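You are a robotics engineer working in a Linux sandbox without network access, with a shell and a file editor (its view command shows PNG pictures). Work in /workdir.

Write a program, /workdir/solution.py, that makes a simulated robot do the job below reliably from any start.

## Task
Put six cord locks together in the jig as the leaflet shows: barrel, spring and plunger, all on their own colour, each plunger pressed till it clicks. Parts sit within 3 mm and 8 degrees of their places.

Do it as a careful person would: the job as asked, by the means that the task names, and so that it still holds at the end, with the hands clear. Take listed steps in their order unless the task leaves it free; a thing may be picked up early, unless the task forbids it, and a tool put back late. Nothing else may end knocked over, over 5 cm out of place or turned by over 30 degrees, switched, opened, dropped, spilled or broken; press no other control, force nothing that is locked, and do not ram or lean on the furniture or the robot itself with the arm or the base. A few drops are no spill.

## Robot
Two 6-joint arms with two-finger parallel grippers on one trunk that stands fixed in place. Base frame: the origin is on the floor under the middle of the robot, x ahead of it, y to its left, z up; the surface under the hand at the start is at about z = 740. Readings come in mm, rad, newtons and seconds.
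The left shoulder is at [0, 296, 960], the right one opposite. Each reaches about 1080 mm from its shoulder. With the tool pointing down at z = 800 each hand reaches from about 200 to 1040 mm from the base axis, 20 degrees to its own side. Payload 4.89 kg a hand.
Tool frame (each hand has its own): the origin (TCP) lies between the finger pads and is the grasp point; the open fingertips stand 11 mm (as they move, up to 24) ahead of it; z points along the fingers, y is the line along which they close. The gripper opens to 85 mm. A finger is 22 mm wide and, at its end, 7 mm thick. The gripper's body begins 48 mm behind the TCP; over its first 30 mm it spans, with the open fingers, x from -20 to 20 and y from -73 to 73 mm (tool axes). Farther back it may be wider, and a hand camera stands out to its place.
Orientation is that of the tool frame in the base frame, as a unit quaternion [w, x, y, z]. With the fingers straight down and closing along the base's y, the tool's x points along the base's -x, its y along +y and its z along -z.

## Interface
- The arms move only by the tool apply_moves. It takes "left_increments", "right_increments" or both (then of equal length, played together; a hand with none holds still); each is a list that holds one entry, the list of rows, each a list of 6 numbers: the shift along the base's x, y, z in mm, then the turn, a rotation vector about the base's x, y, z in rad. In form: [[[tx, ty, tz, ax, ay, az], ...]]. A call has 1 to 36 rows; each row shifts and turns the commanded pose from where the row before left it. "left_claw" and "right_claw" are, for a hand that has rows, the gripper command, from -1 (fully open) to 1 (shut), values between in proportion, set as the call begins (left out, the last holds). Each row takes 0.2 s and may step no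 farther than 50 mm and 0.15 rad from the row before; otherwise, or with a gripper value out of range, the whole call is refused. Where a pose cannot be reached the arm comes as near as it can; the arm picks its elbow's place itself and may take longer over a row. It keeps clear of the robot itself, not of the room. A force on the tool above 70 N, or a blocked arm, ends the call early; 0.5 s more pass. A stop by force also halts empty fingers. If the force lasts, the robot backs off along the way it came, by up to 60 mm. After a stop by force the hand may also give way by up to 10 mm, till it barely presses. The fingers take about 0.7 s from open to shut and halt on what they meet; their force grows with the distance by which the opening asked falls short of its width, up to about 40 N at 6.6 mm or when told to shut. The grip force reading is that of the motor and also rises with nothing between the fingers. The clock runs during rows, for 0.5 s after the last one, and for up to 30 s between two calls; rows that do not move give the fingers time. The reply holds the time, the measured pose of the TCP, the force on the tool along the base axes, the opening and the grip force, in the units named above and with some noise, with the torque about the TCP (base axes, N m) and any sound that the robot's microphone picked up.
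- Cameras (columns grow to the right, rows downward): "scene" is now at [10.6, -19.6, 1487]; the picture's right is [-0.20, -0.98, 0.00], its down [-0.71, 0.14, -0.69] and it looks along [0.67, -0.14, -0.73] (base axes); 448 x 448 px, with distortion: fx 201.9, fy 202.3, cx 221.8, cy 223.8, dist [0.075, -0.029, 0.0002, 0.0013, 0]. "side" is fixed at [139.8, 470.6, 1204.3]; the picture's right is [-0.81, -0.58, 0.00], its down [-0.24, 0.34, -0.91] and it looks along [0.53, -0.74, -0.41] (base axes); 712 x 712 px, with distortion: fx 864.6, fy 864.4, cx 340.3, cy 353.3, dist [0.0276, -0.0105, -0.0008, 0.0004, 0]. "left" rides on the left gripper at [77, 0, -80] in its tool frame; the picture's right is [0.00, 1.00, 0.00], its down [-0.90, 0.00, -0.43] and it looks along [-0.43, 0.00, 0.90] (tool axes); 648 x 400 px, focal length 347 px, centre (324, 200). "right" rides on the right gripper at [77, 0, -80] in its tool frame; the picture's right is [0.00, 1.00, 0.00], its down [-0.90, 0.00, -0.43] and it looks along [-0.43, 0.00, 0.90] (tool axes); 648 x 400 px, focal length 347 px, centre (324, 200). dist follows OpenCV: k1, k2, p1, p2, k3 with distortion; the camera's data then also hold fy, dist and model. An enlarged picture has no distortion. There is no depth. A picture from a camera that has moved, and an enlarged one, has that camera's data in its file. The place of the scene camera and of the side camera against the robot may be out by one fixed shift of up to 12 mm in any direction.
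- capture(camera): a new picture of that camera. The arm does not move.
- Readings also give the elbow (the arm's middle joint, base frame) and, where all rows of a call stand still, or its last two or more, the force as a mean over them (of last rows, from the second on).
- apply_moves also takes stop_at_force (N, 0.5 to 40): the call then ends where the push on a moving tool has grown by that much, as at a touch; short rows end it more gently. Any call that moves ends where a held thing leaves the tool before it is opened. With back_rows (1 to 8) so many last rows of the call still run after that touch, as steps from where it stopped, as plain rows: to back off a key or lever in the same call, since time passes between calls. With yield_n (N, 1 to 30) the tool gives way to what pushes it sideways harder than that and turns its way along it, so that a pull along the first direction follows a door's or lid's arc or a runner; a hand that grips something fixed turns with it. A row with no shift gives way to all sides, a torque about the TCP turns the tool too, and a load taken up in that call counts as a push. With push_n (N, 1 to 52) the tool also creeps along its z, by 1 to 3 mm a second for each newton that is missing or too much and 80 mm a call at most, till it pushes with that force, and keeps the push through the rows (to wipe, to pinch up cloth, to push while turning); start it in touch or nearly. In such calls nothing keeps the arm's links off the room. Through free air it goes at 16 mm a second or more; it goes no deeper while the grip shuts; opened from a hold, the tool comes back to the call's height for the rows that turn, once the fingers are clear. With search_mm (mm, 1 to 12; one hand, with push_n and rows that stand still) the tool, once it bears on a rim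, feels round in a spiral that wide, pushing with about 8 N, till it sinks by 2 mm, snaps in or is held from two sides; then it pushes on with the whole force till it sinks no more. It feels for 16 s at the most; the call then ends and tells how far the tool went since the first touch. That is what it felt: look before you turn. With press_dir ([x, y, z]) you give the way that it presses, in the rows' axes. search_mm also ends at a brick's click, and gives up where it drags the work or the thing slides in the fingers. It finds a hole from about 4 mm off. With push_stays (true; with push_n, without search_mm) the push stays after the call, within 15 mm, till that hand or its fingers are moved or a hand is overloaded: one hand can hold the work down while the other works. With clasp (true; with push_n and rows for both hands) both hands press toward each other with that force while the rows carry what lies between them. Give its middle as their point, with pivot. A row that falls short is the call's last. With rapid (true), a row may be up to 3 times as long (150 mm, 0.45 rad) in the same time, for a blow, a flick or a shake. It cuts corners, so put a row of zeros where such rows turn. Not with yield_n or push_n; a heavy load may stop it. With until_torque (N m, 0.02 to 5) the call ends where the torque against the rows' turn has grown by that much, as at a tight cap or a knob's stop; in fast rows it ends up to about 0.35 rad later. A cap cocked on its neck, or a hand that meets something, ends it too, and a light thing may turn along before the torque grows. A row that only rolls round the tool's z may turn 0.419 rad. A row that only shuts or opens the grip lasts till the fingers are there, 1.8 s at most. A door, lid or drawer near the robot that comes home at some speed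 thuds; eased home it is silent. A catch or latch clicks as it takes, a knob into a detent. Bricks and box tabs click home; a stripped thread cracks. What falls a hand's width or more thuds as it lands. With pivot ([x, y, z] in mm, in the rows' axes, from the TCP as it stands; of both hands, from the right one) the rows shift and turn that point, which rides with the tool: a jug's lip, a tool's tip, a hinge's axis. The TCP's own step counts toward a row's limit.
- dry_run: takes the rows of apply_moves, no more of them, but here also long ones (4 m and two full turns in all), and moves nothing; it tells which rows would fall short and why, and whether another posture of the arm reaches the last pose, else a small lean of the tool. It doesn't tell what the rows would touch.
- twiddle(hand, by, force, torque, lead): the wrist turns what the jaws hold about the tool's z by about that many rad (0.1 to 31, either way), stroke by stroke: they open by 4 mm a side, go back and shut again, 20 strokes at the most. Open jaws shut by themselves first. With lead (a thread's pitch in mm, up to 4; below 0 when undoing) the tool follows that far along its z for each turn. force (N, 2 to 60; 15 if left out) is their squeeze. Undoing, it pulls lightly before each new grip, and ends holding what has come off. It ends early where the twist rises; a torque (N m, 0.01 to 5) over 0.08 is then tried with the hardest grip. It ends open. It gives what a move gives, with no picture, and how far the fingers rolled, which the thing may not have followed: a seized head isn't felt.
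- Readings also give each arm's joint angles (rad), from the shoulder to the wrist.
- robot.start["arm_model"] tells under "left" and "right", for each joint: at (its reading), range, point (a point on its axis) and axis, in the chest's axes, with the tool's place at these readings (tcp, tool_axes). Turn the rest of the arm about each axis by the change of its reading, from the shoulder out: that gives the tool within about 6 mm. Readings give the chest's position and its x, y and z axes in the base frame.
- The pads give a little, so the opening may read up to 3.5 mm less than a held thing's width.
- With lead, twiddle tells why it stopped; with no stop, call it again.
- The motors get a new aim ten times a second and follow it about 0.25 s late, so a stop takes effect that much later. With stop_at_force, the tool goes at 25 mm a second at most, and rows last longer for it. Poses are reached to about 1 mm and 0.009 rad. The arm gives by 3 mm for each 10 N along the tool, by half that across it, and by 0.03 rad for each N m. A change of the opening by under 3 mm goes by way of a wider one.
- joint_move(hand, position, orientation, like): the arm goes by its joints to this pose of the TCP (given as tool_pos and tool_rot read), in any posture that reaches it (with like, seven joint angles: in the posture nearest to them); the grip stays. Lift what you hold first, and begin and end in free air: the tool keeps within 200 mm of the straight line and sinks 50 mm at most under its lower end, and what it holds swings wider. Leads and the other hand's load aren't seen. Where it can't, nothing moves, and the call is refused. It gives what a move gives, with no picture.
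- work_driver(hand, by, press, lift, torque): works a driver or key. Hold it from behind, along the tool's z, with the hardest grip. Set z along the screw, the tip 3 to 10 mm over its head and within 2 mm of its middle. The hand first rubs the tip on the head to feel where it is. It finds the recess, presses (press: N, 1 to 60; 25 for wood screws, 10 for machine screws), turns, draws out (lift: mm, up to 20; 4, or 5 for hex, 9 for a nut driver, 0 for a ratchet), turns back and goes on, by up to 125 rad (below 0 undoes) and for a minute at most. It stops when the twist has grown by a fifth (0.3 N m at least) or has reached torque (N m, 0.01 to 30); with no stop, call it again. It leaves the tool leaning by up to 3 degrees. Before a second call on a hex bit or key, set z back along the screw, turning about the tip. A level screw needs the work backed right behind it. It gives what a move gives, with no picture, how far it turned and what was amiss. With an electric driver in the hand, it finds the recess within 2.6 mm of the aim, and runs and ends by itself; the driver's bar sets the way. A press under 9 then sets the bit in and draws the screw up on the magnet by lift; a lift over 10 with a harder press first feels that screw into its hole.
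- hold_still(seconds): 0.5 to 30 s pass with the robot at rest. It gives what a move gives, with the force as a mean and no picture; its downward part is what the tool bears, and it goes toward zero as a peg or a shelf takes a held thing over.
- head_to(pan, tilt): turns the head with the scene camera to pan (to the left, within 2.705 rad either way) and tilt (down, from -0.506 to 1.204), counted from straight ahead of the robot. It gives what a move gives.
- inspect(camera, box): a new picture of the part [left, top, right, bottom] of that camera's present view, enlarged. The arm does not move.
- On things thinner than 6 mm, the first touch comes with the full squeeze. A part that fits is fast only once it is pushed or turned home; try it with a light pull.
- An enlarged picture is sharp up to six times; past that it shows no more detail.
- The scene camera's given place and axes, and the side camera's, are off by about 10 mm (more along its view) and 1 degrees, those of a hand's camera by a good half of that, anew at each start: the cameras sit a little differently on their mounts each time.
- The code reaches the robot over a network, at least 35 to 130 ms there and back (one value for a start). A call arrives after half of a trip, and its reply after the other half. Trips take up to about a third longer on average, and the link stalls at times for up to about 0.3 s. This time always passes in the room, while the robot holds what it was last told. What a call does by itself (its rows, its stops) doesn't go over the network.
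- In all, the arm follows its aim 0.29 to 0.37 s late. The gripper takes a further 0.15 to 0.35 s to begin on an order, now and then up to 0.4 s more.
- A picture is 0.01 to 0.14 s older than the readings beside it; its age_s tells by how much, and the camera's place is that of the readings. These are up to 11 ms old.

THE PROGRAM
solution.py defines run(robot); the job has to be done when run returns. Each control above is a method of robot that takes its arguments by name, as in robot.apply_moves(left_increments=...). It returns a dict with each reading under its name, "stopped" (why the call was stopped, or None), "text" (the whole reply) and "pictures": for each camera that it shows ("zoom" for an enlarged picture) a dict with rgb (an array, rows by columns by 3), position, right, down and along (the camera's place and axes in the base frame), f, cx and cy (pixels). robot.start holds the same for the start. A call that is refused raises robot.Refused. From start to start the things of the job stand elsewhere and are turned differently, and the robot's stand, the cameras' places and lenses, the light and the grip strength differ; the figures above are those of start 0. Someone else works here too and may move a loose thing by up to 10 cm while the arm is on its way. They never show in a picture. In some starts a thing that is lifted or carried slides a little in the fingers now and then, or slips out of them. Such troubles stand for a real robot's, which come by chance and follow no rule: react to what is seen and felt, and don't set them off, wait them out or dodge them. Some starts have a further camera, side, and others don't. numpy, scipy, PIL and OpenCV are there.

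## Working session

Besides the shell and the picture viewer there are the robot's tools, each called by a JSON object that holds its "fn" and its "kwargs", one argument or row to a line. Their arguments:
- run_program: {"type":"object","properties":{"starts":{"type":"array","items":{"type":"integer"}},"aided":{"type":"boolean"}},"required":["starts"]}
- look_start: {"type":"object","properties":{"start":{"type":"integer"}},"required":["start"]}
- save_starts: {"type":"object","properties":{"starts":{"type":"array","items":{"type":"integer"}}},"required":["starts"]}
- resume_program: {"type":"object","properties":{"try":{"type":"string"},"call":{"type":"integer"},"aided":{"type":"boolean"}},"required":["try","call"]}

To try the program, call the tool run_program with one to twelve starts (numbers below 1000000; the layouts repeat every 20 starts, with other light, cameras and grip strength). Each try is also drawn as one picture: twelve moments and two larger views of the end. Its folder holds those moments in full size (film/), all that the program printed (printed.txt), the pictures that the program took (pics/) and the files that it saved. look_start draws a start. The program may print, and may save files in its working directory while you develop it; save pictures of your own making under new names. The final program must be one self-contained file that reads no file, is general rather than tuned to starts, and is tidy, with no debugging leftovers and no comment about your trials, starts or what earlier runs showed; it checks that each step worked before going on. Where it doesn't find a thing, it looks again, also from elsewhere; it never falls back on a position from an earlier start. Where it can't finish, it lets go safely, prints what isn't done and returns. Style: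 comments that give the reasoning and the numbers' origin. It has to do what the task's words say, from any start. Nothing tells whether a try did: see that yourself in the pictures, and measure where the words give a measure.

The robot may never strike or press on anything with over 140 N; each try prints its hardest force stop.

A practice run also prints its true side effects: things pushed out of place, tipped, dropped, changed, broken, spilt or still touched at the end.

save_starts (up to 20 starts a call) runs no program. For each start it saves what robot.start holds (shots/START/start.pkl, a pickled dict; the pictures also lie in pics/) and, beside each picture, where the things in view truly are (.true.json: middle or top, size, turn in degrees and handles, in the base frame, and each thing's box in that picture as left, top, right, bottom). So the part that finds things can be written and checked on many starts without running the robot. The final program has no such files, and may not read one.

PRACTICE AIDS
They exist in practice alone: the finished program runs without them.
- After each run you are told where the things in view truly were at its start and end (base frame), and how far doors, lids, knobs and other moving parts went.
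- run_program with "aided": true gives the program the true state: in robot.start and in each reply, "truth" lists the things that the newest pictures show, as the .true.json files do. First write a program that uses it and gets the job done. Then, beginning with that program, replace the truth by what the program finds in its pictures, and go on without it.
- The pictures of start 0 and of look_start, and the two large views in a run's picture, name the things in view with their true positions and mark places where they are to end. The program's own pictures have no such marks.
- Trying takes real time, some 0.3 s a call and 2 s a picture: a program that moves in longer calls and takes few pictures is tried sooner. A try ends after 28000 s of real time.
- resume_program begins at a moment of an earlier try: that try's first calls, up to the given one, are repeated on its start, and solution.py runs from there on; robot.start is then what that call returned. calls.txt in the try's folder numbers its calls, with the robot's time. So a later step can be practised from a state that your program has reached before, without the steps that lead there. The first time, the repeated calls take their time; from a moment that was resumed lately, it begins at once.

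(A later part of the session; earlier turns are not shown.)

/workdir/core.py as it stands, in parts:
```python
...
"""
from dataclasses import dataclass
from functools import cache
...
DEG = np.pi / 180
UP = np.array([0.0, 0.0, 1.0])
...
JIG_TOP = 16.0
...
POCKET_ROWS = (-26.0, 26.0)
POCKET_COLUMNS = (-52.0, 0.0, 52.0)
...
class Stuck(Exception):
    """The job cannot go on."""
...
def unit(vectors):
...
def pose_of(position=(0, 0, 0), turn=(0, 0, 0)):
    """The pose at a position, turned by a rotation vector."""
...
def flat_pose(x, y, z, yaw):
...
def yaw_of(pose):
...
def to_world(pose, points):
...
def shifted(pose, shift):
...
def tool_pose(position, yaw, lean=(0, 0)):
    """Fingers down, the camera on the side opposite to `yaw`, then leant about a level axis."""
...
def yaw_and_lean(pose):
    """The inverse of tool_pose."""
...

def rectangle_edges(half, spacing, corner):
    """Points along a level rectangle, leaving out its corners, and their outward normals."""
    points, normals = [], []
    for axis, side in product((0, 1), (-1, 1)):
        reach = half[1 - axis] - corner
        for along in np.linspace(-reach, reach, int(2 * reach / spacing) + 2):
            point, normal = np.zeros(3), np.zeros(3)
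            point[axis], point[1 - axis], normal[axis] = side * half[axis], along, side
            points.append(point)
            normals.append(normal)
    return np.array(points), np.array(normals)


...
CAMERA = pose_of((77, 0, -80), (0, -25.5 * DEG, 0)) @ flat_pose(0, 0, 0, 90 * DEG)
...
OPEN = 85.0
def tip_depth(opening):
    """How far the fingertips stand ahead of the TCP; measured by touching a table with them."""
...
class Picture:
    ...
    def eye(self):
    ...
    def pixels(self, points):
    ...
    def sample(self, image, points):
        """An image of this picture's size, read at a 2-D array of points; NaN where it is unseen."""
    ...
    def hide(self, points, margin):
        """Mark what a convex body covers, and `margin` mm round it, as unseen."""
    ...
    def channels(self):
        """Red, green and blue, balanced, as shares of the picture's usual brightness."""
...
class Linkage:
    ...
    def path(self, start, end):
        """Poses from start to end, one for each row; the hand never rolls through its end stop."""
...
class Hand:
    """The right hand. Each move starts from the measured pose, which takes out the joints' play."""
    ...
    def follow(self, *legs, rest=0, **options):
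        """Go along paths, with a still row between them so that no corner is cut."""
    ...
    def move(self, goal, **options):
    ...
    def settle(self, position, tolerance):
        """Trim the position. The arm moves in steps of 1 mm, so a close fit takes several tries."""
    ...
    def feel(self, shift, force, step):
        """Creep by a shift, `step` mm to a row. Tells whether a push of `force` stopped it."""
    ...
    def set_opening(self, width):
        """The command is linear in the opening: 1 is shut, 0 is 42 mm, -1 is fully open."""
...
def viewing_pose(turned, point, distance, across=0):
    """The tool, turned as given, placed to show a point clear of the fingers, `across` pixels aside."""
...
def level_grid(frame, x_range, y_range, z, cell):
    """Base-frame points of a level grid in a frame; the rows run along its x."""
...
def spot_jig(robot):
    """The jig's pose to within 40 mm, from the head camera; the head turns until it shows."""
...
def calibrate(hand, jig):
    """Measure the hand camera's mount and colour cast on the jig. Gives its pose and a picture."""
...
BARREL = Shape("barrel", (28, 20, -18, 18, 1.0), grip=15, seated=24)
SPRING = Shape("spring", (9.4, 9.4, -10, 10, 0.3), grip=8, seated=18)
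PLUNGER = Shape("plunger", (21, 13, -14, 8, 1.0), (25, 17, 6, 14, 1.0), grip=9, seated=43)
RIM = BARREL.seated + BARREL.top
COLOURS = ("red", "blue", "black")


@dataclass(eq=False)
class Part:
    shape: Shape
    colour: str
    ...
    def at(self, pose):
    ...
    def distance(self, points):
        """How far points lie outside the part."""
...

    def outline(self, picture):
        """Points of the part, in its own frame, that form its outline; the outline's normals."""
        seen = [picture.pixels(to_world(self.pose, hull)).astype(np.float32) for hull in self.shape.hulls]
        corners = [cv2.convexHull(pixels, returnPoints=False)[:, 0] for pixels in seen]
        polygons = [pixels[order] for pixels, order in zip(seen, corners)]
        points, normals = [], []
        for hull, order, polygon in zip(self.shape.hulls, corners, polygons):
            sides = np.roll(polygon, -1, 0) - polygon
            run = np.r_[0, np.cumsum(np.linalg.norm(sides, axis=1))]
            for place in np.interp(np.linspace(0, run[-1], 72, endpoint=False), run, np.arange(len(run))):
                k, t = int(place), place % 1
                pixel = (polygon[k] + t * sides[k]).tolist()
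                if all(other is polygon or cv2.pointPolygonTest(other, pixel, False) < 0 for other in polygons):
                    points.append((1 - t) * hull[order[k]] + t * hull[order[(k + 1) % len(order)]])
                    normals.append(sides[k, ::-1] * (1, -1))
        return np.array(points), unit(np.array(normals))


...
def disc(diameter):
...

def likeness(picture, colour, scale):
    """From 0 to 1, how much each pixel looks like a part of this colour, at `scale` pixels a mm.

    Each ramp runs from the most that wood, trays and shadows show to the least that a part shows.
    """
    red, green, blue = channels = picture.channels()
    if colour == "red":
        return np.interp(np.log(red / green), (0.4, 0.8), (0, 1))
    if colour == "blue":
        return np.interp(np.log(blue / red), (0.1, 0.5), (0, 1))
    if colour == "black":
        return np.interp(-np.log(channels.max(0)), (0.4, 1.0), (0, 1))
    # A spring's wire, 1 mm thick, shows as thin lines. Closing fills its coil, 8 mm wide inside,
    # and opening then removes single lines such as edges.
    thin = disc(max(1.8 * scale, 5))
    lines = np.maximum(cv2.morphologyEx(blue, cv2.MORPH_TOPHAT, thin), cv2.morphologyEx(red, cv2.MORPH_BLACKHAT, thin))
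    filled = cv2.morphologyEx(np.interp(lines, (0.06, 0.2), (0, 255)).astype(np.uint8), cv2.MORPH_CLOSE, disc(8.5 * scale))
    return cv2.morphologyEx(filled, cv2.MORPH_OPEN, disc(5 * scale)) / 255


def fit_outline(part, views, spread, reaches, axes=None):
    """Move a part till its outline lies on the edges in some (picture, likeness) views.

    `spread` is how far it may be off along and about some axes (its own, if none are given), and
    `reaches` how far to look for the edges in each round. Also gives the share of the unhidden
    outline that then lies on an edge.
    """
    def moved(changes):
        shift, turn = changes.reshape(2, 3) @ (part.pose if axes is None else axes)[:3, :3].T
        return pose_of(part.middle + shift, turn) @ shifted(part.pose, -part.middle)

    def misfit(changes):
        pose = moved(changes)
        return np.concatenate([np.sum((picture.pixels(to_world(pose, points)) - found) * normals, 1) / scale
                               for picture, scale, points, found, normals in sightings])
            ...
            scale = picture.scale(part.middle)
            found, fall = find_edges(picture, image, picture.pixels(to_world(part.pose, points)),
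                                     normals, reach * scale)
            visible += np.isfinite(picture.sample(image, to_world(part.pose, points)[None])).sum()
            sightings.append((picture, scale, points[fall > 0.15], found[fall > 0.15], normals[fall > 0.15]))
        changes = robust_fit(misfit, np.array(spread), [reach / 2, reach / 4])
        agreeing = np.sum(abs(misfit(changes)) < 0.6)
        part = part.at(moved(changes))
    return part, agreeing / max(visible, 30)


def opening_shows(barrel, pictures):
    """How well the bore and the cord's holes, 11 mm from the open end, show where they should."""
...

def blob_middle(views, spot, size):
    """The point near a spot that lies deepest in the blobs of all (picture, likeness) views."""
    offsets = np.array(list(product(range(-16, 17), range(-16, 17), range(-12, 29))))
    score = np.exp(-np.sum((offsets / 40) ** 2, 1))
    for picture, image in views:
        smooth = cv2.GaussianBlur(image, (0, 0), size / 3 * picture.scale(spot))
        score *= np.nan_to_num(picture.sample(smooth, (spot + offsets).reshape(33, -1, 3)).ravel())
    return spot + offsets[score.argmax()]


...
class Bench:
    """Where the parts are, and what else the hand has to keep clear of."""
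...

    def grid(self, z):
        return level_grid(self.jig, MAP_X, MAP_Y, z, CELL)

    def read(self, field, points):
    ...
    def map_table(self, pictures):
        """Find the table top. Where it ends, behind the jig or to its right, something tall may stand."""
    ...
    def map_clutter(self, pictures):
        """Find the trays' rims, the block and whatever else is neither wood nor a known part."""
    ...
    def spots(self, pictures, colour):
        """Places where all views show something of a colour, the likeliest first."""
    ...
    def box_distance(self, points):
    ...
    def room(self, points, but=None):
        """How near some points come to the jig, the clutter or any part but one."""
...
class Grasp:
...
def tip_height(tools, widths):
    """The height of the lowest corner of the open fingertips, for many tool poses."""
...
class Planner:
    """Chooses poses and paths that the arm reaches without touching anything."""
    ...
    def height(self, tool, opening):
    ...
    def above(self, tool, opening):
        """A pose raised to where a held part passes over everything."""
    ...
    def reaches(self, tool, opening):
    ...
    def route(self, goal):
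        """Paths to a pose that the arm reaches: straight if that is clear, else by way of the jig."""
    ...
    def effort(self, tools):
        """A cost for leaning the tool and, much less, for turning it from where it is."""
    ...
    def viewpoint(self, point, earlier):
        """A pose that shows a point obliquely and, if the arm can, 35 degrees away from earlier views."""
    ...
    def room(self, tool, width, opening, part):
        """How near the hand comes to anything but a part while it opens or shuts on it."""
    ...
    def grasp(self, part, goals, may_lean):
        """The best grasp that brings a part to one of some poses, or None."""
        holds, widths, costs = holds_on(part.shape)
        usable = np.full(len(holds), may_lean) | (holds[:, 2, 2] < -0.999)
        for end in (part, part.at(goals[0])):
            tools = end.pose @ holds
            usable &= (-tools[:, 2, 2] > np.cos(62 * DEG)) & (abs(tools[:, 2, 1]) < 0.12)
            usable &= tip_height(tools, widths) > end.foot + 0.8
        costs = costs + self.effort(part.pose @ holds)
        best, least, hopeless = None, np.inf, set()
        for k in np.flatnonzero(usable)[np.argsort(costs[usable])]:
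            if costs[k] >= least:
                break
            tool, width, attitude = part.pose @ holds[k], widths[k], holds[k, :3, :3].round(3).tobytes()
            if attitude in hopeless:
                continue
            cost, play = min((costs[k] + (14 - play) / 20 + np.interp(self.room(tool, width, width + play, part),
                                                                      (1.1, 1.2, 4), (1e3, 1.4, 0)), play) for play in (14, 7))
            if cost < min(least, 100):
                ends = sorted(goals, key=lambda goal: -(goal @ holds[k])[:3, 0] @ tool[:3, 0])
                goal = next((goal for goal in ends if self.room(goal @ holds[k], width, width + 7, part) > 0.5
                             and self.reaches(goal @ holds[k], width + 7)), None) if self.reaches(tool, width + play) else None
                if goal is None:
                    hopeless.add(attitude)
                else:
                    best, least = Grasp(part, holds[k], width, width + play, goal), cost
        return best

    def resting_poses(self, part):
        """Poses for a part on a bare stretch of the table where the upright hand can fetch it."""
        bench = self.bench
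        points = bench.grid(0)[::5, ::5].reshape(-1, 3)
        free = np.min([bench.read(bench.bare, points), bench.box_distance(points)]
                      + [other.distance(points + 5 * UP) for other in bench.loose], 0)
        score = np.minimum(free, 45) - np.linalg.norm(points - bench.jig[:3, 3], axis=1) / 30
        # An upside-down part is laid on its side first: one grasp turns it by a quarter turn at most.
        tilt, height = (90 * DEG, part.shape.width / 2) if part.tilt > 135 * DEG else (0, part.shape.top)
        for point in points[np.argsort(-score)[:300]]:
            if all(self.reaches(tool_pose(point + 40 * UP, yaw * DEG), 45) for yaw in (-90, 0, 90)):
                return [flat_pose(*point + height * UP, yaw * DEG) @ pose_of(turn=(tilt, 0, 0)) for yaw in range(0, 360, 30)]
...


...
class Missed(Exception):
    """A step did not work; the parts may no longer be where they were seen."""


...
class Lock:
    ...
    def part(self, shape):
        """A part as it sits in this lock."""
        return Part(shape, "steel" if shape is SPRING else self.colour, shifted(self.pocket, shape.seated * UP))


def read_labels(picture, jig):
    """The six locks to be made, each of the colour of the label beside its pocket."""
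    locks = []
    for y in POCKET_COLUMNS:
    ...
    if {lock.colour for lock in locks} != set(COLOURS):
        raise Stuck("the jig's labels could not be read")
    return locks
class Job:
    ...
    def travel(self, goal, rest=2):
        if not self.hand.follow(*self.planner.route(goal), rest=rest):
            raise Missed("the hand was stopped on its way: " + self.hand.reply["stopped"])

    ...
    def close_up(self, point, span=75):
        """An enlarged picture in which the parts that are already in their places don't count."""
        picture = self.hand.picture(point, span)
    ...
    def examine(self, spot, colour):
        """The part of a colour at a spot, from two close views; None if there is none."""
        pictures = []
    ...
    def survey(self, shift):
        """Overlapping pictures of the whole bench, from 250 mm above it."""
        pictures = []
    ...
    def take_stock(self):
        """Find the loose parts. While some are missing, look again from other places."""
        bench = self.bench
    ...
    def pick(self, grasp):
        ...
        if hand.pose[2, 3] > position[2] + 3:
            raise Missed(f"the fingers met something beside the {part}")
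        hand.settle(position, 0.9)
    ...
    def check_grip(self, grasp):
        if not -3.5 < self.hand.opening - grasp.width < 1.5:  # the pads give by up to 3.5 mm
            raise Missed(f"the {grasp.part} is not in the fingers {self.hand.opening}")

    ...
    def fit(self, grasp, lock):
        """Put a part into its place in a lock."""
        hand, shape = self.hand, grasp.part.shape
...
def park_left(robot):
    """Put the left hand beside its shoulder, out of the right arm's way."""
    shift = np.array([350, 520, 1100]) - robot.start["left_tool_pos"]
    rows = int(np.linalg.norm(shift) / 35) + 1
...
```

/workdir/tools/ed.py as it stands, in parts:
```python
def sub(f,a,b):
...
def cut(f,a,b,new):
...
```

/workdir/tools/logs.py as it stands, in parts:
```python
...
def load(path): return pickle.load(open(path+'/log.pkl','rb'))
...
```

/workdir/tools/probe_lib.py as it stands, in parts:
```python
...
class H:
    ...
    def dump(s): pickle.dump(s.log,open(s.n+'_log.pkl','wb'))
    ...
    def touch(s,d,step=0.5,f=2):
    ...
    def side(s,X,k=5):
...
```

View /workdir/tmp/sheet.png

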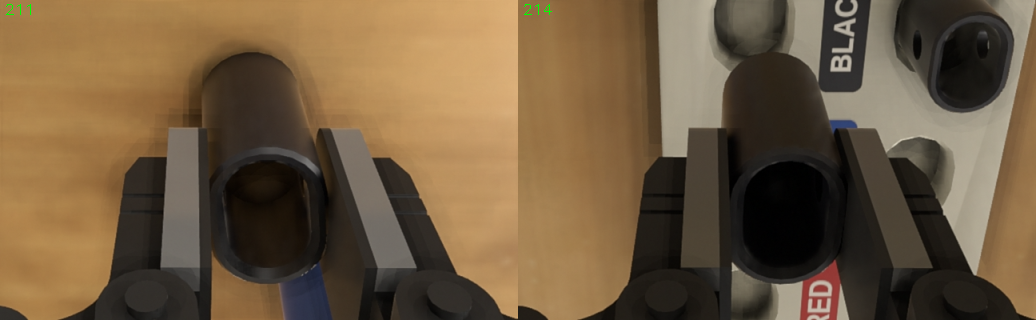

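```bash
cd /workdir; cp -r src tmp/src_v1; python3 - <<'E'
import sys; sys.path.insert(0,'tools')
from ed import *
f='src/10_base.py'
sub(f,"def rectangle_edges(",'''def lattice(xs, ys, zs):
    return np.stack(np.meshgrid(xs, ys, zs, indexing="ij"), -1).reshape(-1, 3)


def within(reach, step):
    """Values from -reach to reach."""
    return np.arange(-reach, reach + step / 2, step)


def rectangle_edges(''')
f='src/40_parts.py'
sub(f,'''COLOURS = ("red", "blue", "black")
''','''COLOURS = ("red", "blue", "black")

# The middle of the spring's wire: a right-handed helix of seven turns, the outer two closed.
COIL = np.array([(4.25 * np.cos(2 * np.pi * turn), 4.25 * np.sin(2 * np.pi * turn),
                  np.interp(turn, (-3.5, -2.5, 2.5, 3.5), (-9.55, -8.85, 8.85, 9.55))) for turn in within(3.5, 1 / 24)])
''')
cut(f,"def likeness(","def fit_outline(",'''def wires(picture, scale):
    """From 0 to 1, how much each pixel lies on a line as thin as a spring's wire, bluish or dark."""
    red, _, blue = picture.channels()
    thin = disc(max(1.8 * scale, 5))
    lines = np.maximum(cv2.morphologyEx(blue, cv2.MORPH_TOPHAT, thin), cv2.morphologyEx(red, cv2.MORPH_BLACKHAT, thin))
    return np.minimum(lines / 0.2, 1)


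def likeness(picture, colour, scale):
    """From 0 to 1, how much each pixel looks like a part of this colour, at `scale` pixels a mm.

    Each ramp runs from the most that wood, trays and shadows show to the least that a part shows.
    """
    red, green, blue = channels = picture.channels()
    if colour == "red":
        return np.interp(np.log(red / green), (0.4, 0.8), (0, 1))
    if colour == "blue":
        return np.interp(np.log(blue / red), (0.1, 0.5), (0, 1))
    if colour == "black":
        return np.interp(-np.log(channels.max(0)), (0.4, 1.0), (0, 1))
    # Closing fills a spring's coil, 8 mm wide inside; opening then removes single lines such as edges.
    lines = np.interp(wires(picture, scale), (0.3, 1), (0, 255)).astype(np.uint8)
    return cv2.morphologyEx(cv2.morphologyEx(lines, cv2.MORPH_CLOSE, disc(8.5 * scale)), cv2.MORPH_OPEN, disc(5 * scale)) / 255


def attitude(yaw, tilt):
    return flat_pose(0, 0, 0, yaw * DEG) @ pose_of(turn=(tilt * DEG, 0, 0))


def match_coil(pictures, middle, attitudes, shifts, rolls=16):
    """Try a spring in several attitudes at several shifts. Gives the best correlation and its pose."""
    def sharpened(image, scale):
        image = image.astype(np.float32)
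        return cv2.GaussianBlur(image, (0, 0), 0.25 * scale) - cv2.GaussianBlur(image, (0, 0), 1.2 * scale)

    views = []
    for picture in pictures:
        scale = picture.scale(middle)
        steps = (picture.pixels(middle + shifts) - picture.pixels(middle)).round().astype(int)
        views.append((picture, scale, sharpened(wires(picture, scale), scale) * ~picture.hidden,
                      steps.min(0), steps - steps.min(0), np.ptp(steps, axis=0)))
    best = (0.0, shifted(attitudes[0], middle))
    for turned, roll in product(attitudes, np.arange(rolls) * 2 * np.pi / rolls):
        score = 0
        for picture, scale, image, first, steps, span in views:
            line = picture.pixels(middle + to_world(turned @ flat_pose(0, 0, 0, roll), COIL))
            corner, size = np.floor(line.min(0) - 2 * scale), (np.ptp(line, axis=0) + 4 * scale).astype(int)
            drawn = cv2.polylines(np.zeros(size[::-1], np.uint8), [((line - corner) * 16).astype(np.int32)],
                                  False, 255, max(int(0.8 * scale), 1), cv2.LINE_AA, 4)
            window = cv2.warpAffine(image, np.c_[np.eye(2), -corner - first], (size + span).tolist())
            score += cv2.matchTemplate(window, sharpened(drawn, scale), cv2.TM_CCORR_NORMED)[steps[:, 1], steps[:, 0]]
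        if score.max() / len(views) > best[0]:
            best = (score.max() / len(views), shifted(turned, middle + shifts[score.argmax()]))
    return best


''')
sub(f,'''def fit_outline(part, views, spread, reaches, axes=None):
    """Move a part till its outline lies on the edges in some (picture, likeness) views.

    `spread` is how far it may be off along and about some axes (its own, if none are given), and
    `reaches` how far to look for the edges in each round. Also gives the share of the unhidden
    outline that then lies on an edge.
    """''','''def fit_outline(part, views, spread, reaches, axes=None):
    """Move a part till its outline lies on the edges in some (picture, likeness) views.

    `spread` is how far it may be off along and about some axes (its own, if none are given), and
    `reaches` how far to look for the edges in each round. Gives the share of the unhidden outline
    that then lies on an edge, and the part's pose.
    """''')
sub(f,"    return part, agreeing / max(visible, 30)","    return agreeing / max(visible, 30), part.pose")
cut(f,"def blob_middle(",None,'''def recognise_spring(pictures, spot):
    """The spring near a spot, standing or lying; None if there is none."""
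    attitudes = [np.eye(4)] + [attitude(yaw, 90) for yaw in range(0, 180, 15)]
    _, pose = match_coil(pictures, spot, attitudes, lattice(within(7, 0.5), within(7, 0.5), np.arange(-9, 16, 0.7)), 8)
    # Lying, one end may be propped up on a rim.
    attitudes = [np.eye(4)] if pose[2, 2] > 0.5 else [
        attitude(yaw_of(pose) / DEG + yaw, tilt) for yaw, tilt in product(within(7.5, 2.5), (90, 75, 105))]
    score, pose = match_coil(pictures, pose[:3, 3], attitudes, lattice(*[within(1.2, 0.2)] * 3))
    return Part(SPRING, "steel", pose) if score > 0.34 else None  # print and screws stay under 0.3


def recognise_plastic(pictures, colour, spot):
    """The barrel or plunger of a colour near a spot, in any position; None if there is none."""
    views = [(picture, likeness(picture, colour, picture.scale(spot))) for picture in pictures]
    # Begin at the point that lies deepest in the coloured blobs of all views.
    offsets = lattice(within(16, 1), within(16, 1), np.arange(-12, 29))
    depth = np.exp(-np.sum((offsets / 40) ** 2, 1))
    for picture, image in views:
        smooth = cv2.GaussianBlur(image, (0, 0), 8 * picture.scale(spot))
        depth *= np.nan_to_num(picture.sample(smooth, (spot + offsets).reshape(33, -1, 3)).ravel())
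    fits = []
    for shape, tilt in ((BARREL, 0), (BARREL, 90), (PLUNGER, 0), (PLUNGER, 90), (PLUNGER, 180)):
        # Standing, a part can only be turned; lying, one end may be propped up as well.
        spread = (5, 5, 5, *np.array((10, 25, 2) if tilt == 90 else (0.1, 0.1, 25)) * DEG)
        for yaw in range(0, 360 if (shape, tilt) == (PLUNGER, 90) else 180, 45):
            guess = Part(shape, colour, shifted(attitude(yaw, tilt), spot + offsets[depth.argmax()]))
            fits.append((*fit_outline(guess, views, spread, (6, 4, 3, 1.5, 1.2)), shape))
    share, pose, shape = max(fits, key=lambda fit: fit[0])
    ends = [Part(shape, colour, pose @ attitude(0, flip)) for flip in ((0, 180) if shape is BARREL else (0,))]
    return max(ends, key=lambda part: opening_shows(part, pictures)) if share > 0.52 else None  # other things reach 0.4


def confirm(part, picture, tolerance):
    """A part, shifted level to fit a new picture; None unless it shows within `tolerance` mm."""
    if part.shape is SPRING:
        score, pose = match_coil([picture], part.middle, [shifted(part.pose, -part.middle)],
                                 lattice(within(4, 0.1), within(4, 0.1), 0))
    else:
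        view = picture, likeness(picture, part.colour, picture.scale(part.middle))
        score, pose = fit_outline(part, [view], (2, 2, 0.01, 1e-4, 1e-4, 1e-4), (3, 1.5, 1.2), np.eye(4))
    shows = score > (0.3 if part.shape is SPRING else 0.45)
    return part.at(pose) if shows and np.linalg.norm(pose[:3, 3] - part.middle) < tolerance else None


def slide(held, before, after):
    """How far a part, given in the tool's frame, has slid between two pictures from the hand.

    The directions of edges are compared, as they stay when the light or the background changes.
    """
    def edges(picture, shifts):
        tool = picture.nominal @ np.linalg.inv(CAMERA)
        scale = picture.scale(to_world(tool, held.middle))
        image = cv2.GaussianBlur(np.log(picture.rgb.astype(np.float32) + 12), (0, 0), 0.12 * scale)
        slope = (np.gradient(image, axis=0) + 1j * np.gradient(image, axis=1)) * scale
        doubled = np.sum(slope ** 2, 2) / (np.sum(abs(slope) ** 2, 2) + 0.16)  # 0.16 damps the grain
        image = np.dstack([doubled.real, doubled.imag])
        seen = picture.sample(image - cv2.GaussianBlur(image, (0, 0), scale), to_world(tool, face + shifts[:, None]))
        return unit(np.nan_to_num(seen).reshape(len(shifts), -1) + 1e-9)

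    shape = held.shape
    if shape is SPRING:
        face = held.middle + lattice(0, within(3.5, 0.5), within(12, 0.3))
    else:
        face = held.middle + lattice(within(15, 0.3), within(12, 0.6), -shape.top)
        face = face[held.distance(face) < 0.8]
    shifts = lattice(within(6, 0.25), 0, within(6, 0.5))
    match = edges(after, shifts) @ edges(before, np.zeros((1, 3)))[0]
    return np.linalg.norm(shifts[match.argmax()]) if match.max() > 0.25 else np.inf
''')
f='src/60_plan.py'
sub(f,'''            usable &= tip_height(tools, widths) > end.foot + 0.8
''','''            usable &= tip_height(tools, widths) > end.foot + 0.8
            usable &= (tools @ CAMERA)[:, 2, 3] > self.bench.height + 36  # its housing reaches 25 mm lower
''')
cut(f,"    def resting_poses(",None,'''    def free_place(self):
        """A point on a bare stretch of the table near the jig, where the upright hand can work."""
        bench = self.bench
        points = bench.grid(0)[::5, ::5].reshape(-1, 3)
        free = np.min([bench.read(bench.bare, points), bench.box_distance(points)]
                      + [other.distance(points + 5 * UP) for other in bench.loose], 0)
        score = np.minimum(free, 45) - np.linalg.norm(points - bench.jig[:3, 3], axis=1) / 30
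        for point in points[np.argsort(-score)[:300]]:
            if all(self.reaches(tool_pose(point + 40 * UP, yaw * DEG), 45) for yaw in (-90, 0, 90)):
                return point
        raise Stuck("there is no free place on the table")

    def resting_poses(self, part, tilt):
        """Poses, at all yaws, in which a part rests at a tilt on a free place."""
        # Turned over about its own x, an upside-down part comes to lie on its flat side.
        axis = unit(np.cross(UP, part.pose[:3, 2])) if 1e-4 < part.tilt < 170 * DEG else part.pose[:3, 0]
        turned = pose_of(turn=(tilt - part.tilt) * axis) @ shifted(part.pose, -part.middle)
        middle = self.free_place() - part.at(turned).foot * UP
        return [flat_pose(*middle, yaw * DEG) @ turned for yaw in range(0, 360, 30)]

    def ferry(self, part):
        """A grasp that stands a part on a free place or, failing that, lays it there; or None."""
        tilts = (0,) if part.tilt < 30 * DEG else (0, 180, 90) if part.shape is SPRING else (0, 90)
        return next(filter(None, (self.grasp(part, self.resting_poses(part, tilt * DEG), True) for tilt in tilts)), None)

    def overhead(self, point):
        """A pose that shows a point from straight above, or None."""
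        turns = [flat_pose(0, 0, 0, yaw) @ tool_pose((0, 0, 0), 0, (0, 17.3 * DEG))  # 17.3: the ray's own slant
                 for yaw in (yaw_and_lean(self.hand.pose)[0], 0, 90 * DEG, -90 * DEG)]
        tools = [viewing_pose(turned, point, 165) for turned in turns]
        return next((tool for tool in tools if self.reaches(tool, self.hand.opening)), None)
''')
E
cat > src/70_job.py <<'E'
# ------------------------------------------------------------------------------------------- the job

class Missed(Exception):
    """A step did not work; the parts may no longer be where they were seen."""


@dataclass(eq=False)
class Lock:
    colour: str
    pocket: np.ndarray
    has: int = 0  # how many of its parts are in

    def part(self, shape):
        """A part as it sits in this lock."""
        return Part(shape, "steel" if shape is SPRING else self.colour, shifted(self.pocket, shape.seated * UP))

    def lacks(self):
        return [self.part(shape) for shape in STEPS[self.has:]]


def read_labels(picture, jig):
    """The six locks to be made, each of the colour of the label beside its pocket."""
    locks = []
    for y in POCKET_COLUMNS:
        points = level_grid(jig, (-5, 5), (y - 20, y + 20), JIG_TOP, 1)
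        scale = picture.scale(jig[:3, 3])
        colour = max(COLOURS, key=lambda colour: np.nanmean(picture.sample(likeness(picture, colour, scale), points)))
        locks += [Lock(colour, jig @ flat_pose(x, y, 0, 90 * DEG)) for x in POCKET_ROWS]
    if {lock.colour for lock in locks} != set(COLOURS):
        raise Stuck("the jig's labels could not be read")
    return locks


class Job:
    def __init__(self, hand):
        self.hand = hand
        self.held = None  # the part in the fingers, in the tool's frame
        jig, picture = calibrate(hand, spot_jig(hand.robot))
        self.locks = read_labels(picture, jig)
        overviews = []
        for yaw in (-90, 0):
            hand.move(tool_pose(to_world(jig, 330 * UP), yaw * DEG), rest=2)
            overviews.append(hand.picture())
        self.bench = Bench(jig, overviews)
        self.planner = Planner(hand, self.bench)

    def record(self, lock, count):
        lock.has = count
        self.bench.seated = [lock.part(shape) for lock in self.locks for shape in STEPS[:lock.has]]

    # ---- moving

    def rise(self):
        goal = self.planner.above(self.hand.pose, self.hand.opening)
        if goal[2, 3] - self.hand.pose[2, 3] > 5 and not self.hand.move(goal):
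            raise Missed("the hand was stopped as it rose: " + self.hand.reply["stopped"])

    def travel(self, goal):
        if not self.hand.follow(*self.planner.route(goal), rest=2):
            raise Missed("the hand was stopped on its way: " + self.hand.reply["stopped"])

    def lower(self, position, force=4, step=5):
        """Go to a position below, ready to stop at a touch. Gives how far above it the hand ends."""
        self.hand.feel(position - self.hand.pose[:3, 3], force, step)
        return self.hand.pose[2, 3] - position[2]

    def hover(self, position, tolerance):
        if self.lower(position) > 5:
            raise Missed("something is in the hand's way")
        self.hand.settle(position, tolerance)

    # ---- looking

    def close_up(self, point, span):
        """An enlarged picture in which the parts that are already in their places don't count."""
        picture = self.hand.picture(point, span)
        for part in self.bench.seated:
            if part.shape is not SPRING:
                picture.hide(to_world(part.pose, part.shape.points), 1)
        return picture

    def examine(self, spot, colour):
        """The part of a colour at a spot, from two close views; None if there is none."""
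        pictures = []
        for _ in range(2):
            tool = self.planner.viewpoint(spot, pictures)
            if tool is None:
                return None
            self.travel(tool)
            pictures.append(self.close_up(spot, 85))
        part = recognise_spring(pictures, spot) if colour == "steel" else recognise_plastic(pictures, colour, spot)
        if part is None or not -3 < part.foot - self.bench.height < 20:
            return None
        # The table's height is known better than a part's; all other floors are at least 4 mm higher.
        gap = part.foot - self.bench.height
        return part.at(shifted(part.pose, -gap * UP)) if gap < 2 else part

    def missing(self):
        """The names of the parts that are still needed and have not been found."""
        needed = Counter(str(part) for lock in self.locks for part in lock.lacks())
        return list((needed - Counter(map(str, self.bench.loose))).elements())

    def survey(self, shift, yaw):
        """Overlapping pictures of the whole bench, from 250 mm above it."""
        pictures = []
        for lane, y in enumerate((-225, -70, 90, 255)):
            for x in (-175, -55, 65)[::-1 if lane % 2 else 1]:
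                tools = (tool_pose(to_world(self.bench.jig, np.add(shift, (x * inward, y * inward, 170))), yaw)
                         for inward in (1, 0.9, 0.8, 0.7))
                tool = next((tool for tool in tools if self.planner.reaches(tool, OPEN)), None)
                if tool is not None:
                    self.travel(tool)
                    pictures.append(self.hand.picture())
        for picture, part in product(pictures, self.bench.seated):
            picture.hide(to_world(part.pose, part.shape.points), 2)
        return pictures

    def take_stock(self):
        """Find the loose parts. While some are missing, look again from other places."""
        bench = self.bench
        self.hand.set_opening(OPEN)
        for shift, yaw in (((0, 0, 0), 0), ((-50, 60, 0), 0), ((-20, 20, 0), 90 * DEG)):
            pictures = self.survey(shift, yaw)
            bench.map_table(pictures)
            for colour in COLOURS + ("steel",):
                for spot in bench.spots(pictures, colour)[:20]:
                    known = any(part.colour == colour and part.distance(spot) < 3 for part in bench.loose)
                    if not known and any(name.startswith(colour) for name in self.missing()):
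                        bench.add(self.examine(spot, colour))
            bench.map_clutter(pictures)
            if not self.missing():
                break

    def check(self, lock):
        """Look into a lock from above, and note which of its parts are really there."""
        barrel = lock.part(BARREL)
        tool = self.planner.overhead(barrel.middle + BARREL.top * UP)
        if tool is None:
            raise Stuck("the arm can't bring its camera over the jig")
        self.travel(tool)
        picture = self.hand.picture(barrel.middle + BARREL.top * UP, 50)
        if not confirm(barrel, picture, 1.5):
            self.record(lock, 0)
        elif lock.has == 2 and not confirm(lock.part(SPRING), picture, 1.8):
            self.record(lock, 1)

    # ---- handling

    def pick(self, grasp):
        """Close the fingers on a part."""
        hand, part = self.hand, grasp.part
        self.bench.loose.remove(part)
        hand.set_opening(grasp.opening)
        self.travel(self.planner.above(part.pose @ grasp.hold, grasp.opening))
        part = confirm(part, self.close_up(part.middle, 75), 2.5)
        if part is None:
            raise Missed(f"the {grasp.part} is no longer where it was")
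        tool = part.pose @ grasp.hold
        top = to_world(part.pose, part.shape.points)[:, 2].max() - self.bench.height
        self.hover(tool[:3, 3] + (top + 5 - self.planner.height(tool, grasp.opening)) * UP, 0.9)
        if self.lower(tool[:3, 3], step=2) > 3:
            raise Missed(f"the fingers met something beside the {part}")
        hand.settle(tool[:3, 3], 0.9)
        hand.set_opening(0)
        self.held = part.at(np.linalg.inv(hand.pose) @ part.pose)
        self.held.pose[:3, :3], self.held.pose[1, 3] = grasp.hold[:3, :3].T, 0  # the fingers centre it and turn it true
        self.check_grip(grasp)

    def check_grip(self, grasp):
        if not -3.5 < self.hand.opening - grasp.width < 2:  # the pads give by up to 3.5 mm
            self.held = None
            raise Missed(f"the {grasp.part} is not in the fingers")

    def carry(self, grasp):
        """Bring the held part over its goal. Gives the position of the tool at the goal."""
        tool = grasp.goal @ np.linalg.inv(self.held.pose)
        self.rise()
        self.travel(self.planner.above(tool, grasp.width))
        self.check_grip(grasp)
        return tool[:3, 3]

    def let_go(self):
        self.held = None
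        self.hand.set_opening(self.hand.opening + 7)
        self.rise()

    def set_down(self, grasp):
        """Put the held part on the table, by feel, and see how it has come to rest."""
        position = self.carry(grasp)
        self.lower(position + 7 * UP)
        self.lower(position - 7 * UP, force=2.5, step=1)
        part = self.held.at(self.hand.pose @ self.held.pose)
        self.let_go()
        self.hand.set_opening(OPEN)
        if not self.bench.add(self.examine(part.middle, part.colour)):
            raise Missed(f"the {part} is not where it was put down")

    def put_back(self):
        """Put the held part on a free place, the way up that it hangs."""
        hand, opening = self.hand, self.hand.opening
        part, hold = self.held.at(hand.pose @ self.held.pose), np.linalg.inv(self.held.pose)
        goals = [goal for goal in self.planner.resting_poses(part, part.tilt) if self.planner.reaches(goal @ hold, opening + 7)]
        if not goals:
            raise Stuck(f"the {part} can't be put back")
        goal = max(goals, key=lambda goal: self.planner.room(goal @ hold, opening, opening + 7, None).clip(max=5)
                   - self.planner.effort(goal @ hold))
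        self.set_down(Grasp(part, hold, opening, opening + 7, goal))

    def insert(self, shape, home):
        """Bring the held part from just over its seat into it. Tells whether it got there."""
        hand = self.hand
        if shape is SPRING:
            # The fingers don't fit into the barrel: they stop over its rim, and the spring drops.
            home = np.r_[home[:2], self.bench.height + RIM + 1.5 + tip_depth(shape.width)]
            if self.lower(home, step=1) > 2:
                return False
            hand.settle(home, 0.45)
            return True
        # The arm gives by 3 mm for each 10 N, so the aim lies beyond the seat. A plunger clicks at 5 N.
        hand.heard = ""
        for force in (10, 20):
            short = self.lower(home - 9 * UP, force, step=1) - 9
            if "snap" in hand.heard if shape is PLUNGER else short < 2.5:
                return True
        return False

    def fit(self, grasp, lock):
        """Put a part into its place in a lock."""
        hand, shape = self.hand, grasp.part.shape
        self.pick(grasp)
        before = hand.picture(to_world(hand.pose, self.held.middle), 60)
        home = self.carry(grasp)
        edge = JIG_TOP if shape is BARREL else RIM
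        over = home + (self.bench.height + edge + 5 - grasp.part.at(grasp.goal).foot) * UP
        self.hover(over, 0.6)
        if slide(self.held, before, hand.picture(to_world(hand.pose, self.held.middle), 60)) > 1.9:
            print(f"The {grasp.part} has slid in the fingers and is taken afresh.")
            return self.put_back()
        if not self.insert(shape, home):
            raise Missed(f"the {grasp.part} does not go into its place")
        self.check_grip(grasp)
        self.let_go()
        step = lock.has + 1
        self.record(lock, step)
        self.check(lock)
        if lock.has < step:
            raise Missed(f"the {grasp.part} is not in its place")

    # ---- the order of work

    def advance(self, locks):
        """Put the next part into one of some locks, or move a part so that this becomes possible."""
        bench = self.bench
        nearest = sorted(bench.loose, key=lambda part: np.linalg.norm(part.middle - bench.jig[:3, 3]))
        wanted, hindering = [], []
        for lock in locks:
            place = lock.lacks()[0]
            inside = [part for part in nearest if part.gap(place) < 2]
            parts = [part for part in nearest if str(part) == str(place)]
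            wanted, hindering = wanted + parts, hindering + inside
            if place.shape is SPRING:
                goals = [shifted(place.pose, (RIM - place.shape.seated) * UP) @ attitude(yaw, 0) for yaw in range(0, 360, 15)]
            else:
                goals = [place.pose @ attitude(yaw, 0) for yaw in (0, 180)]
            for part in parts if not inside else ():
                grasp = part.tilt < 10 * DEG and self.planner.grasp(part, goals, may_lean=False)
                if grasp:
                    self.fit(grasp, lock)
                    return True
        hindering += wanted
        hindering += [part for part in nearest if any(part.gap(other) < 40 for other in hindering)]
        for part in dict.fromkeys(hindering):
            grasp = self.planner.ferry(part)
            if grasp:
                self.pick(grasp)
                self.set_down(grasp)
                return True
        return False

    def recover(self):
        """After a mishap: empty the hand, then see what is in the locks and what lies about."""
        if self.held is not None and self.hand.opening > 4:
            self.put_back()
        self.let_go()
        for lock in self.locks:
            if 0 < lock.has < len(STEPS):
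                self.check(lock)
        self.take_stock()

    def work(self):
        """All barrels, then all springs, then all plungers, as the leaflet has it."""
        self.take_stock()
        locks, upset, looked_afresh = self.locks, False, False
        for _ in range(70):  # 18 parts, each moved up to three times, and some mishaps
            locks = [lock for lock in locks if lock.lacks()]
            if not locks:
                break
            due = [lock for lock in locks if lock.has == min(lock.has for lock in locks)]
            try:
                if upset:
                    self.recover()
                    upset = False
                elif self.advance(due):
                    looked_afresh = False
                elif not looked_afresh:
                    self.bench.loose, upset, looked_afresh = [], True, True
                else:
                    locks = [lock for lock in locks if lock not in due]
            except Missed as mishap:
                print(f"Looking again, as {mishap}.")
                upset = True
        for lock in self.locks:
            if not lock.lacks():
                self.check(lock)

    def withdraw(self):
        """Leave the hand empty and well above the bench."""
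        if self.held is not None:
            self.lower(np.r_[self.hand.pose[:2, 3], self.bench.height], force=3, step=2)
        self.let_go()
        self.travel(tool_pose(to_world(self.bench.jig, (-60, 0, 250)), 0))


def park_left(robot):
    """Put the left hand beside its shoulder, out of the right arm's way."""
    shift = np.array([350, 520, 1100]) - robot.start["left_tool_pos"]
    rows = int(np.linalg.norm(shift) / 35) + 1
    robot.apply_moves(left_increments=[[[*(shift / rows).tolist(), 0, 0, 0]] * rows])


def run(robot):
    try:
        park_left(robot)
        job = Job(Hand(robot))
    except (Stuck, robot.Refused) as reason:
        print(f"Nothing is done: {reason}.")
        return
    for task in (job.work, job.withdraw):
        try:
            task()
        except (Stuck, Missed, robot.Refused) as reason:
            print(f"Stopped: {reason}.")
    lacking = [f"the {part.shape.name} of a {lock.colour} lock" for lock in job.locks for part in lock.lacks()]
    print("Not done: " + ", ".join(lacking) + "." if lacking else "All six cord locks are put together.")
E
python3 - <<'E'
import sys; sys.path.insert(0,'tools')
from ed import *
sub('src/10_base.py',"from dataclasses","from collections import Counter\nfrom dataclasses")
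sub('src/40_parts.py','RIM = BARREL','STEPS = (BARREL, SPRING, PLUNGER)\nRIM = BARREL')
sub('src/40_parts.py','''    def outline(self''','''    def gap(self, other):
        """About how far apart two parts are; below zero where they overlap."""
        return min(a.distance(np.vstack([b.middle, to_world(b.pose, b.shape.points)])).min()
                   for a, b in ((self, other), (other, self)))

    def outline(self''')
sub('src/50_bench.py','''    def grid(self''','''    def add(self, part):
        """Note a loose part, if one was found. It replaces whatever was thought to be in its place."""
        if part is not None:
            self.loose = [other for other in self.loose if other.gap(part) > -2] + [part]
        return part is not None

    def grid(self''')
E
cat > tools/rec.py <<'E'
import pickle as _pickle, traceback as _traceback, builtins as _b, time as _time
_out = open('dev.txt', 'w') if __name__ != 'sol' and 'solution' != __name__ or True else None
_rec = None
def _fmt(v):
    if isinstance(v, (float, np.floating)): return '%.2f' % v
    if isinstance(v, np.ndarray): return '[' + ' '.join('%.1f' % x for x in v.ravel()) + ']'
    if isinstance(v, Part): return '%s %s t%.0f y%.1f' % (v, _fmt(v.middle), v.tilt / DEG, yaw_of(v.pose) / DEG)
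    return str(v)
def log(*values):
    _out.write('%d ' % len(_rec.log) + ' '.join(map(_fmt, values)) + '\n'); _out.flush()
def print(*values):
    log('PRINT', *values); _b.print(len(_rec.log), *values)
class Recorder:
    def __init__(s, robot):
        s._r = robot; s.start = robot.start; s.Refused = robot.Refused; s.log = [('start', {}, s._pack(robot.start))]; s.calls = 0
    def _pack(s, r):
        r = dict(r)
        if r.get('pictures'):
            r['pictures'] = {k: dict(p, rgb=cv2.imencode('.png', p['rgb'], [cv2.IMWRITE_PNG_COMPRESSION, 1])[1]) for k, p in r['pictures'].items()}
        return r
    def __getattr__(s, name):
        def call(**kw):
            try: r = getattr(s._r, name)(**kw)
            except s.Refused as e:
                s.log.append((name, kw, {'refused': str(e)})); raise
            s.log.append((name, kw, s._pack(r)))
            if r.get('stopped') and 'as was asked' not in r['stopped']: log('STOP', r['stopped'][:150])
            if r.get('heard') and r['heard'] != 'snap': log('HEARD', r['heard'])
            return r
        return call
_score = [0]
def _wrap(owner, name, after=None, before=None):
    d = globals() if owner is None else None
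    f = d[name] if d else getattr(owner, name)
    def g(*a, **k):
        if before: before(*a, **k)
        r = f(*a, **k)
        if after: after(r, *a, **k)
        return r
    if d: d[name] = g
    else: setattr(owner, name, g)
def _keep(r, *a, **k): _score.append(r[0])
def _best():
    s = max(_score); _score[:] = [0]; return float(s)
_states = {}
def _state(job, *a):
    b = job.bench
    _states[len(_rec.log)] = _pickle.dumps(dict(loose=[(p.shape.name, p.colour, p.pose) for p in b.loose], locks=[(l.colour, l.pocket, l.has) for l in job.locks],
        mount=job.hand.mount_error, balance=job.hand.balance, jig=b.jig, boxes=b.boxes, wood=b.wood, table=b.table,
        **{k: getattr(b, k).astype(np.float16) for k in ('tall', 'taller', 'bare', 'clutter')}))
_wrap(None, 'match_coil', _keep); _wrap(None, 'fit_outline', _keep)
_wrap(None, 'calibrate', lambda r, h, j: log('jig', r[0][:3, 3], yaw_of(r[0]) / DEG, h.mount_error[:3], h.mount_error[3:] / DEG))
_wrap(Job, 'examine', lambda r, s, spot, c: log('examine', c, spot, '->', r, _best()))
_wrap(None, 'confirm', lambda r, p, P, t: log('  confirm', p, '->', r and r.middle - p.middle, _best()))
_wrap(None, 'slide', lambda r, *a: log('  slide', r))
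_wrap(Job, 'take_stock', lambda r, s: log('stock', s.missing(), len(s.bench.loose), 'boxes', len(s.bench.boxes)))
_wrap(Job, 'advance', before=_state)
_wrap(Job, 'pick', lambda r, s, g: log('  held', s.held.middle, s.hand.opening), lambda s, g: log('pick', g.part, 'lean', yaw_and_lean(g.part.pose @ g.hold)[1] / DEG, 'hold', g.hold[:3, 3], g.width, g.opening, 'to', g.part.at(g.goal)))
_wrap(Job, 'insert', lambda r, s, shape, home: log('  insert', r, s.hand.pose[:3, 3] - home, s.hand.force, s.hand.opening, s.hand.heard))
_run = run
def run(robot):
    global _rec
    _rec = Recorder(robot)
    try: _run(_rec)
    except Exception: print(_traceback.format_exc()[-1500:])
    finally: _pickle.dump(_rec.log, open('log.pkl', 'wb')); _pickle.dump(_states, open('states.pkl', 'wb'))
E
sed -i "s/^_out = open('dev.txt', 'w').*/_out = None/; s/    global _rec$/    global _rec, _out\n    _out = open('dev.txt', 'w')/" tools/rec.py
tools/build.sh tools/rec.py
cat > tmp/t1.py <<'E'
import sys; sys.path.insert(0,'tmp')
from coil import *
import core
from multiprocessing import Pool
cv2.setNumThreads(1)
D=pickle.load(open('tmp/springs.pkl','rb'))
def work(k):
    d=D[k]; sc=[]; m=core.match_coil
    def g(*a): r=m(*a); sc.append(r[0]); return r
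    core.match_coil=g; t0=time.time(); p=core.recognise_spring(d['pics'],d['spot']); dt=time.time()-t0
    if p: core.confirm(p,d['pics'][0],2.5)
    core.match_coil=m
    return sc[1],(p.middle-d['t']['centre'] if p and d['t'] else np.zeros(3)),p.tilt/DEG if p else -1,sc[-1],dt
R=Pool(2).map(work,range(len(D))); true=np.array([d['t'] is not None for d in D]); s=np.array([r[0] for r in R]); E=np.array([r[1] for r in R])
print('true',np.sort(s[true])[:8],'false',np.sort(s[~true])[::-1][:6],'sd',E[true].std(0),'confirm',np.sort([r[3] for r,t in zip(R,true) if t])[:6],np.mean([r[4] for r in R]))
print([(round(r[2]),d['t']['tilt'],r[1].round(1)) for r,d in zip(R,D) if d['t'] and (d['t']['tilt']>5 or r[2]>1)])
E
time python3 tmp/t1.py
```

```text
true [0.45 0.48 0.49 0.49 0.5  0.51 0.52 0.52] false [0.31 0.27 0.27 0.26 0.26 0.23] sd [0.35 0.37 0.48] confirm [0.43 0.48 0.5  0.5  0.52 0.54] 1.9256549153411597
[(90, 90, array([-0.3,  0.3,  1. ])), (90, 90, array([-1. , -0.1,  1.9])), (90, 90, array([-0.4,  0.2, -0.4])), (90, 90, array([-0.7,  1. ,  1.3])), (90, 90, array([-0.1, -0.3,  0. ])), (90, 90, array([ 0.2, -0.4,  0.1])), (90, 90, array([ 0.3, -0.2,  0.6]))]
real	2m2.758s
user	3m46.717s
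sys	0m3.191s
```

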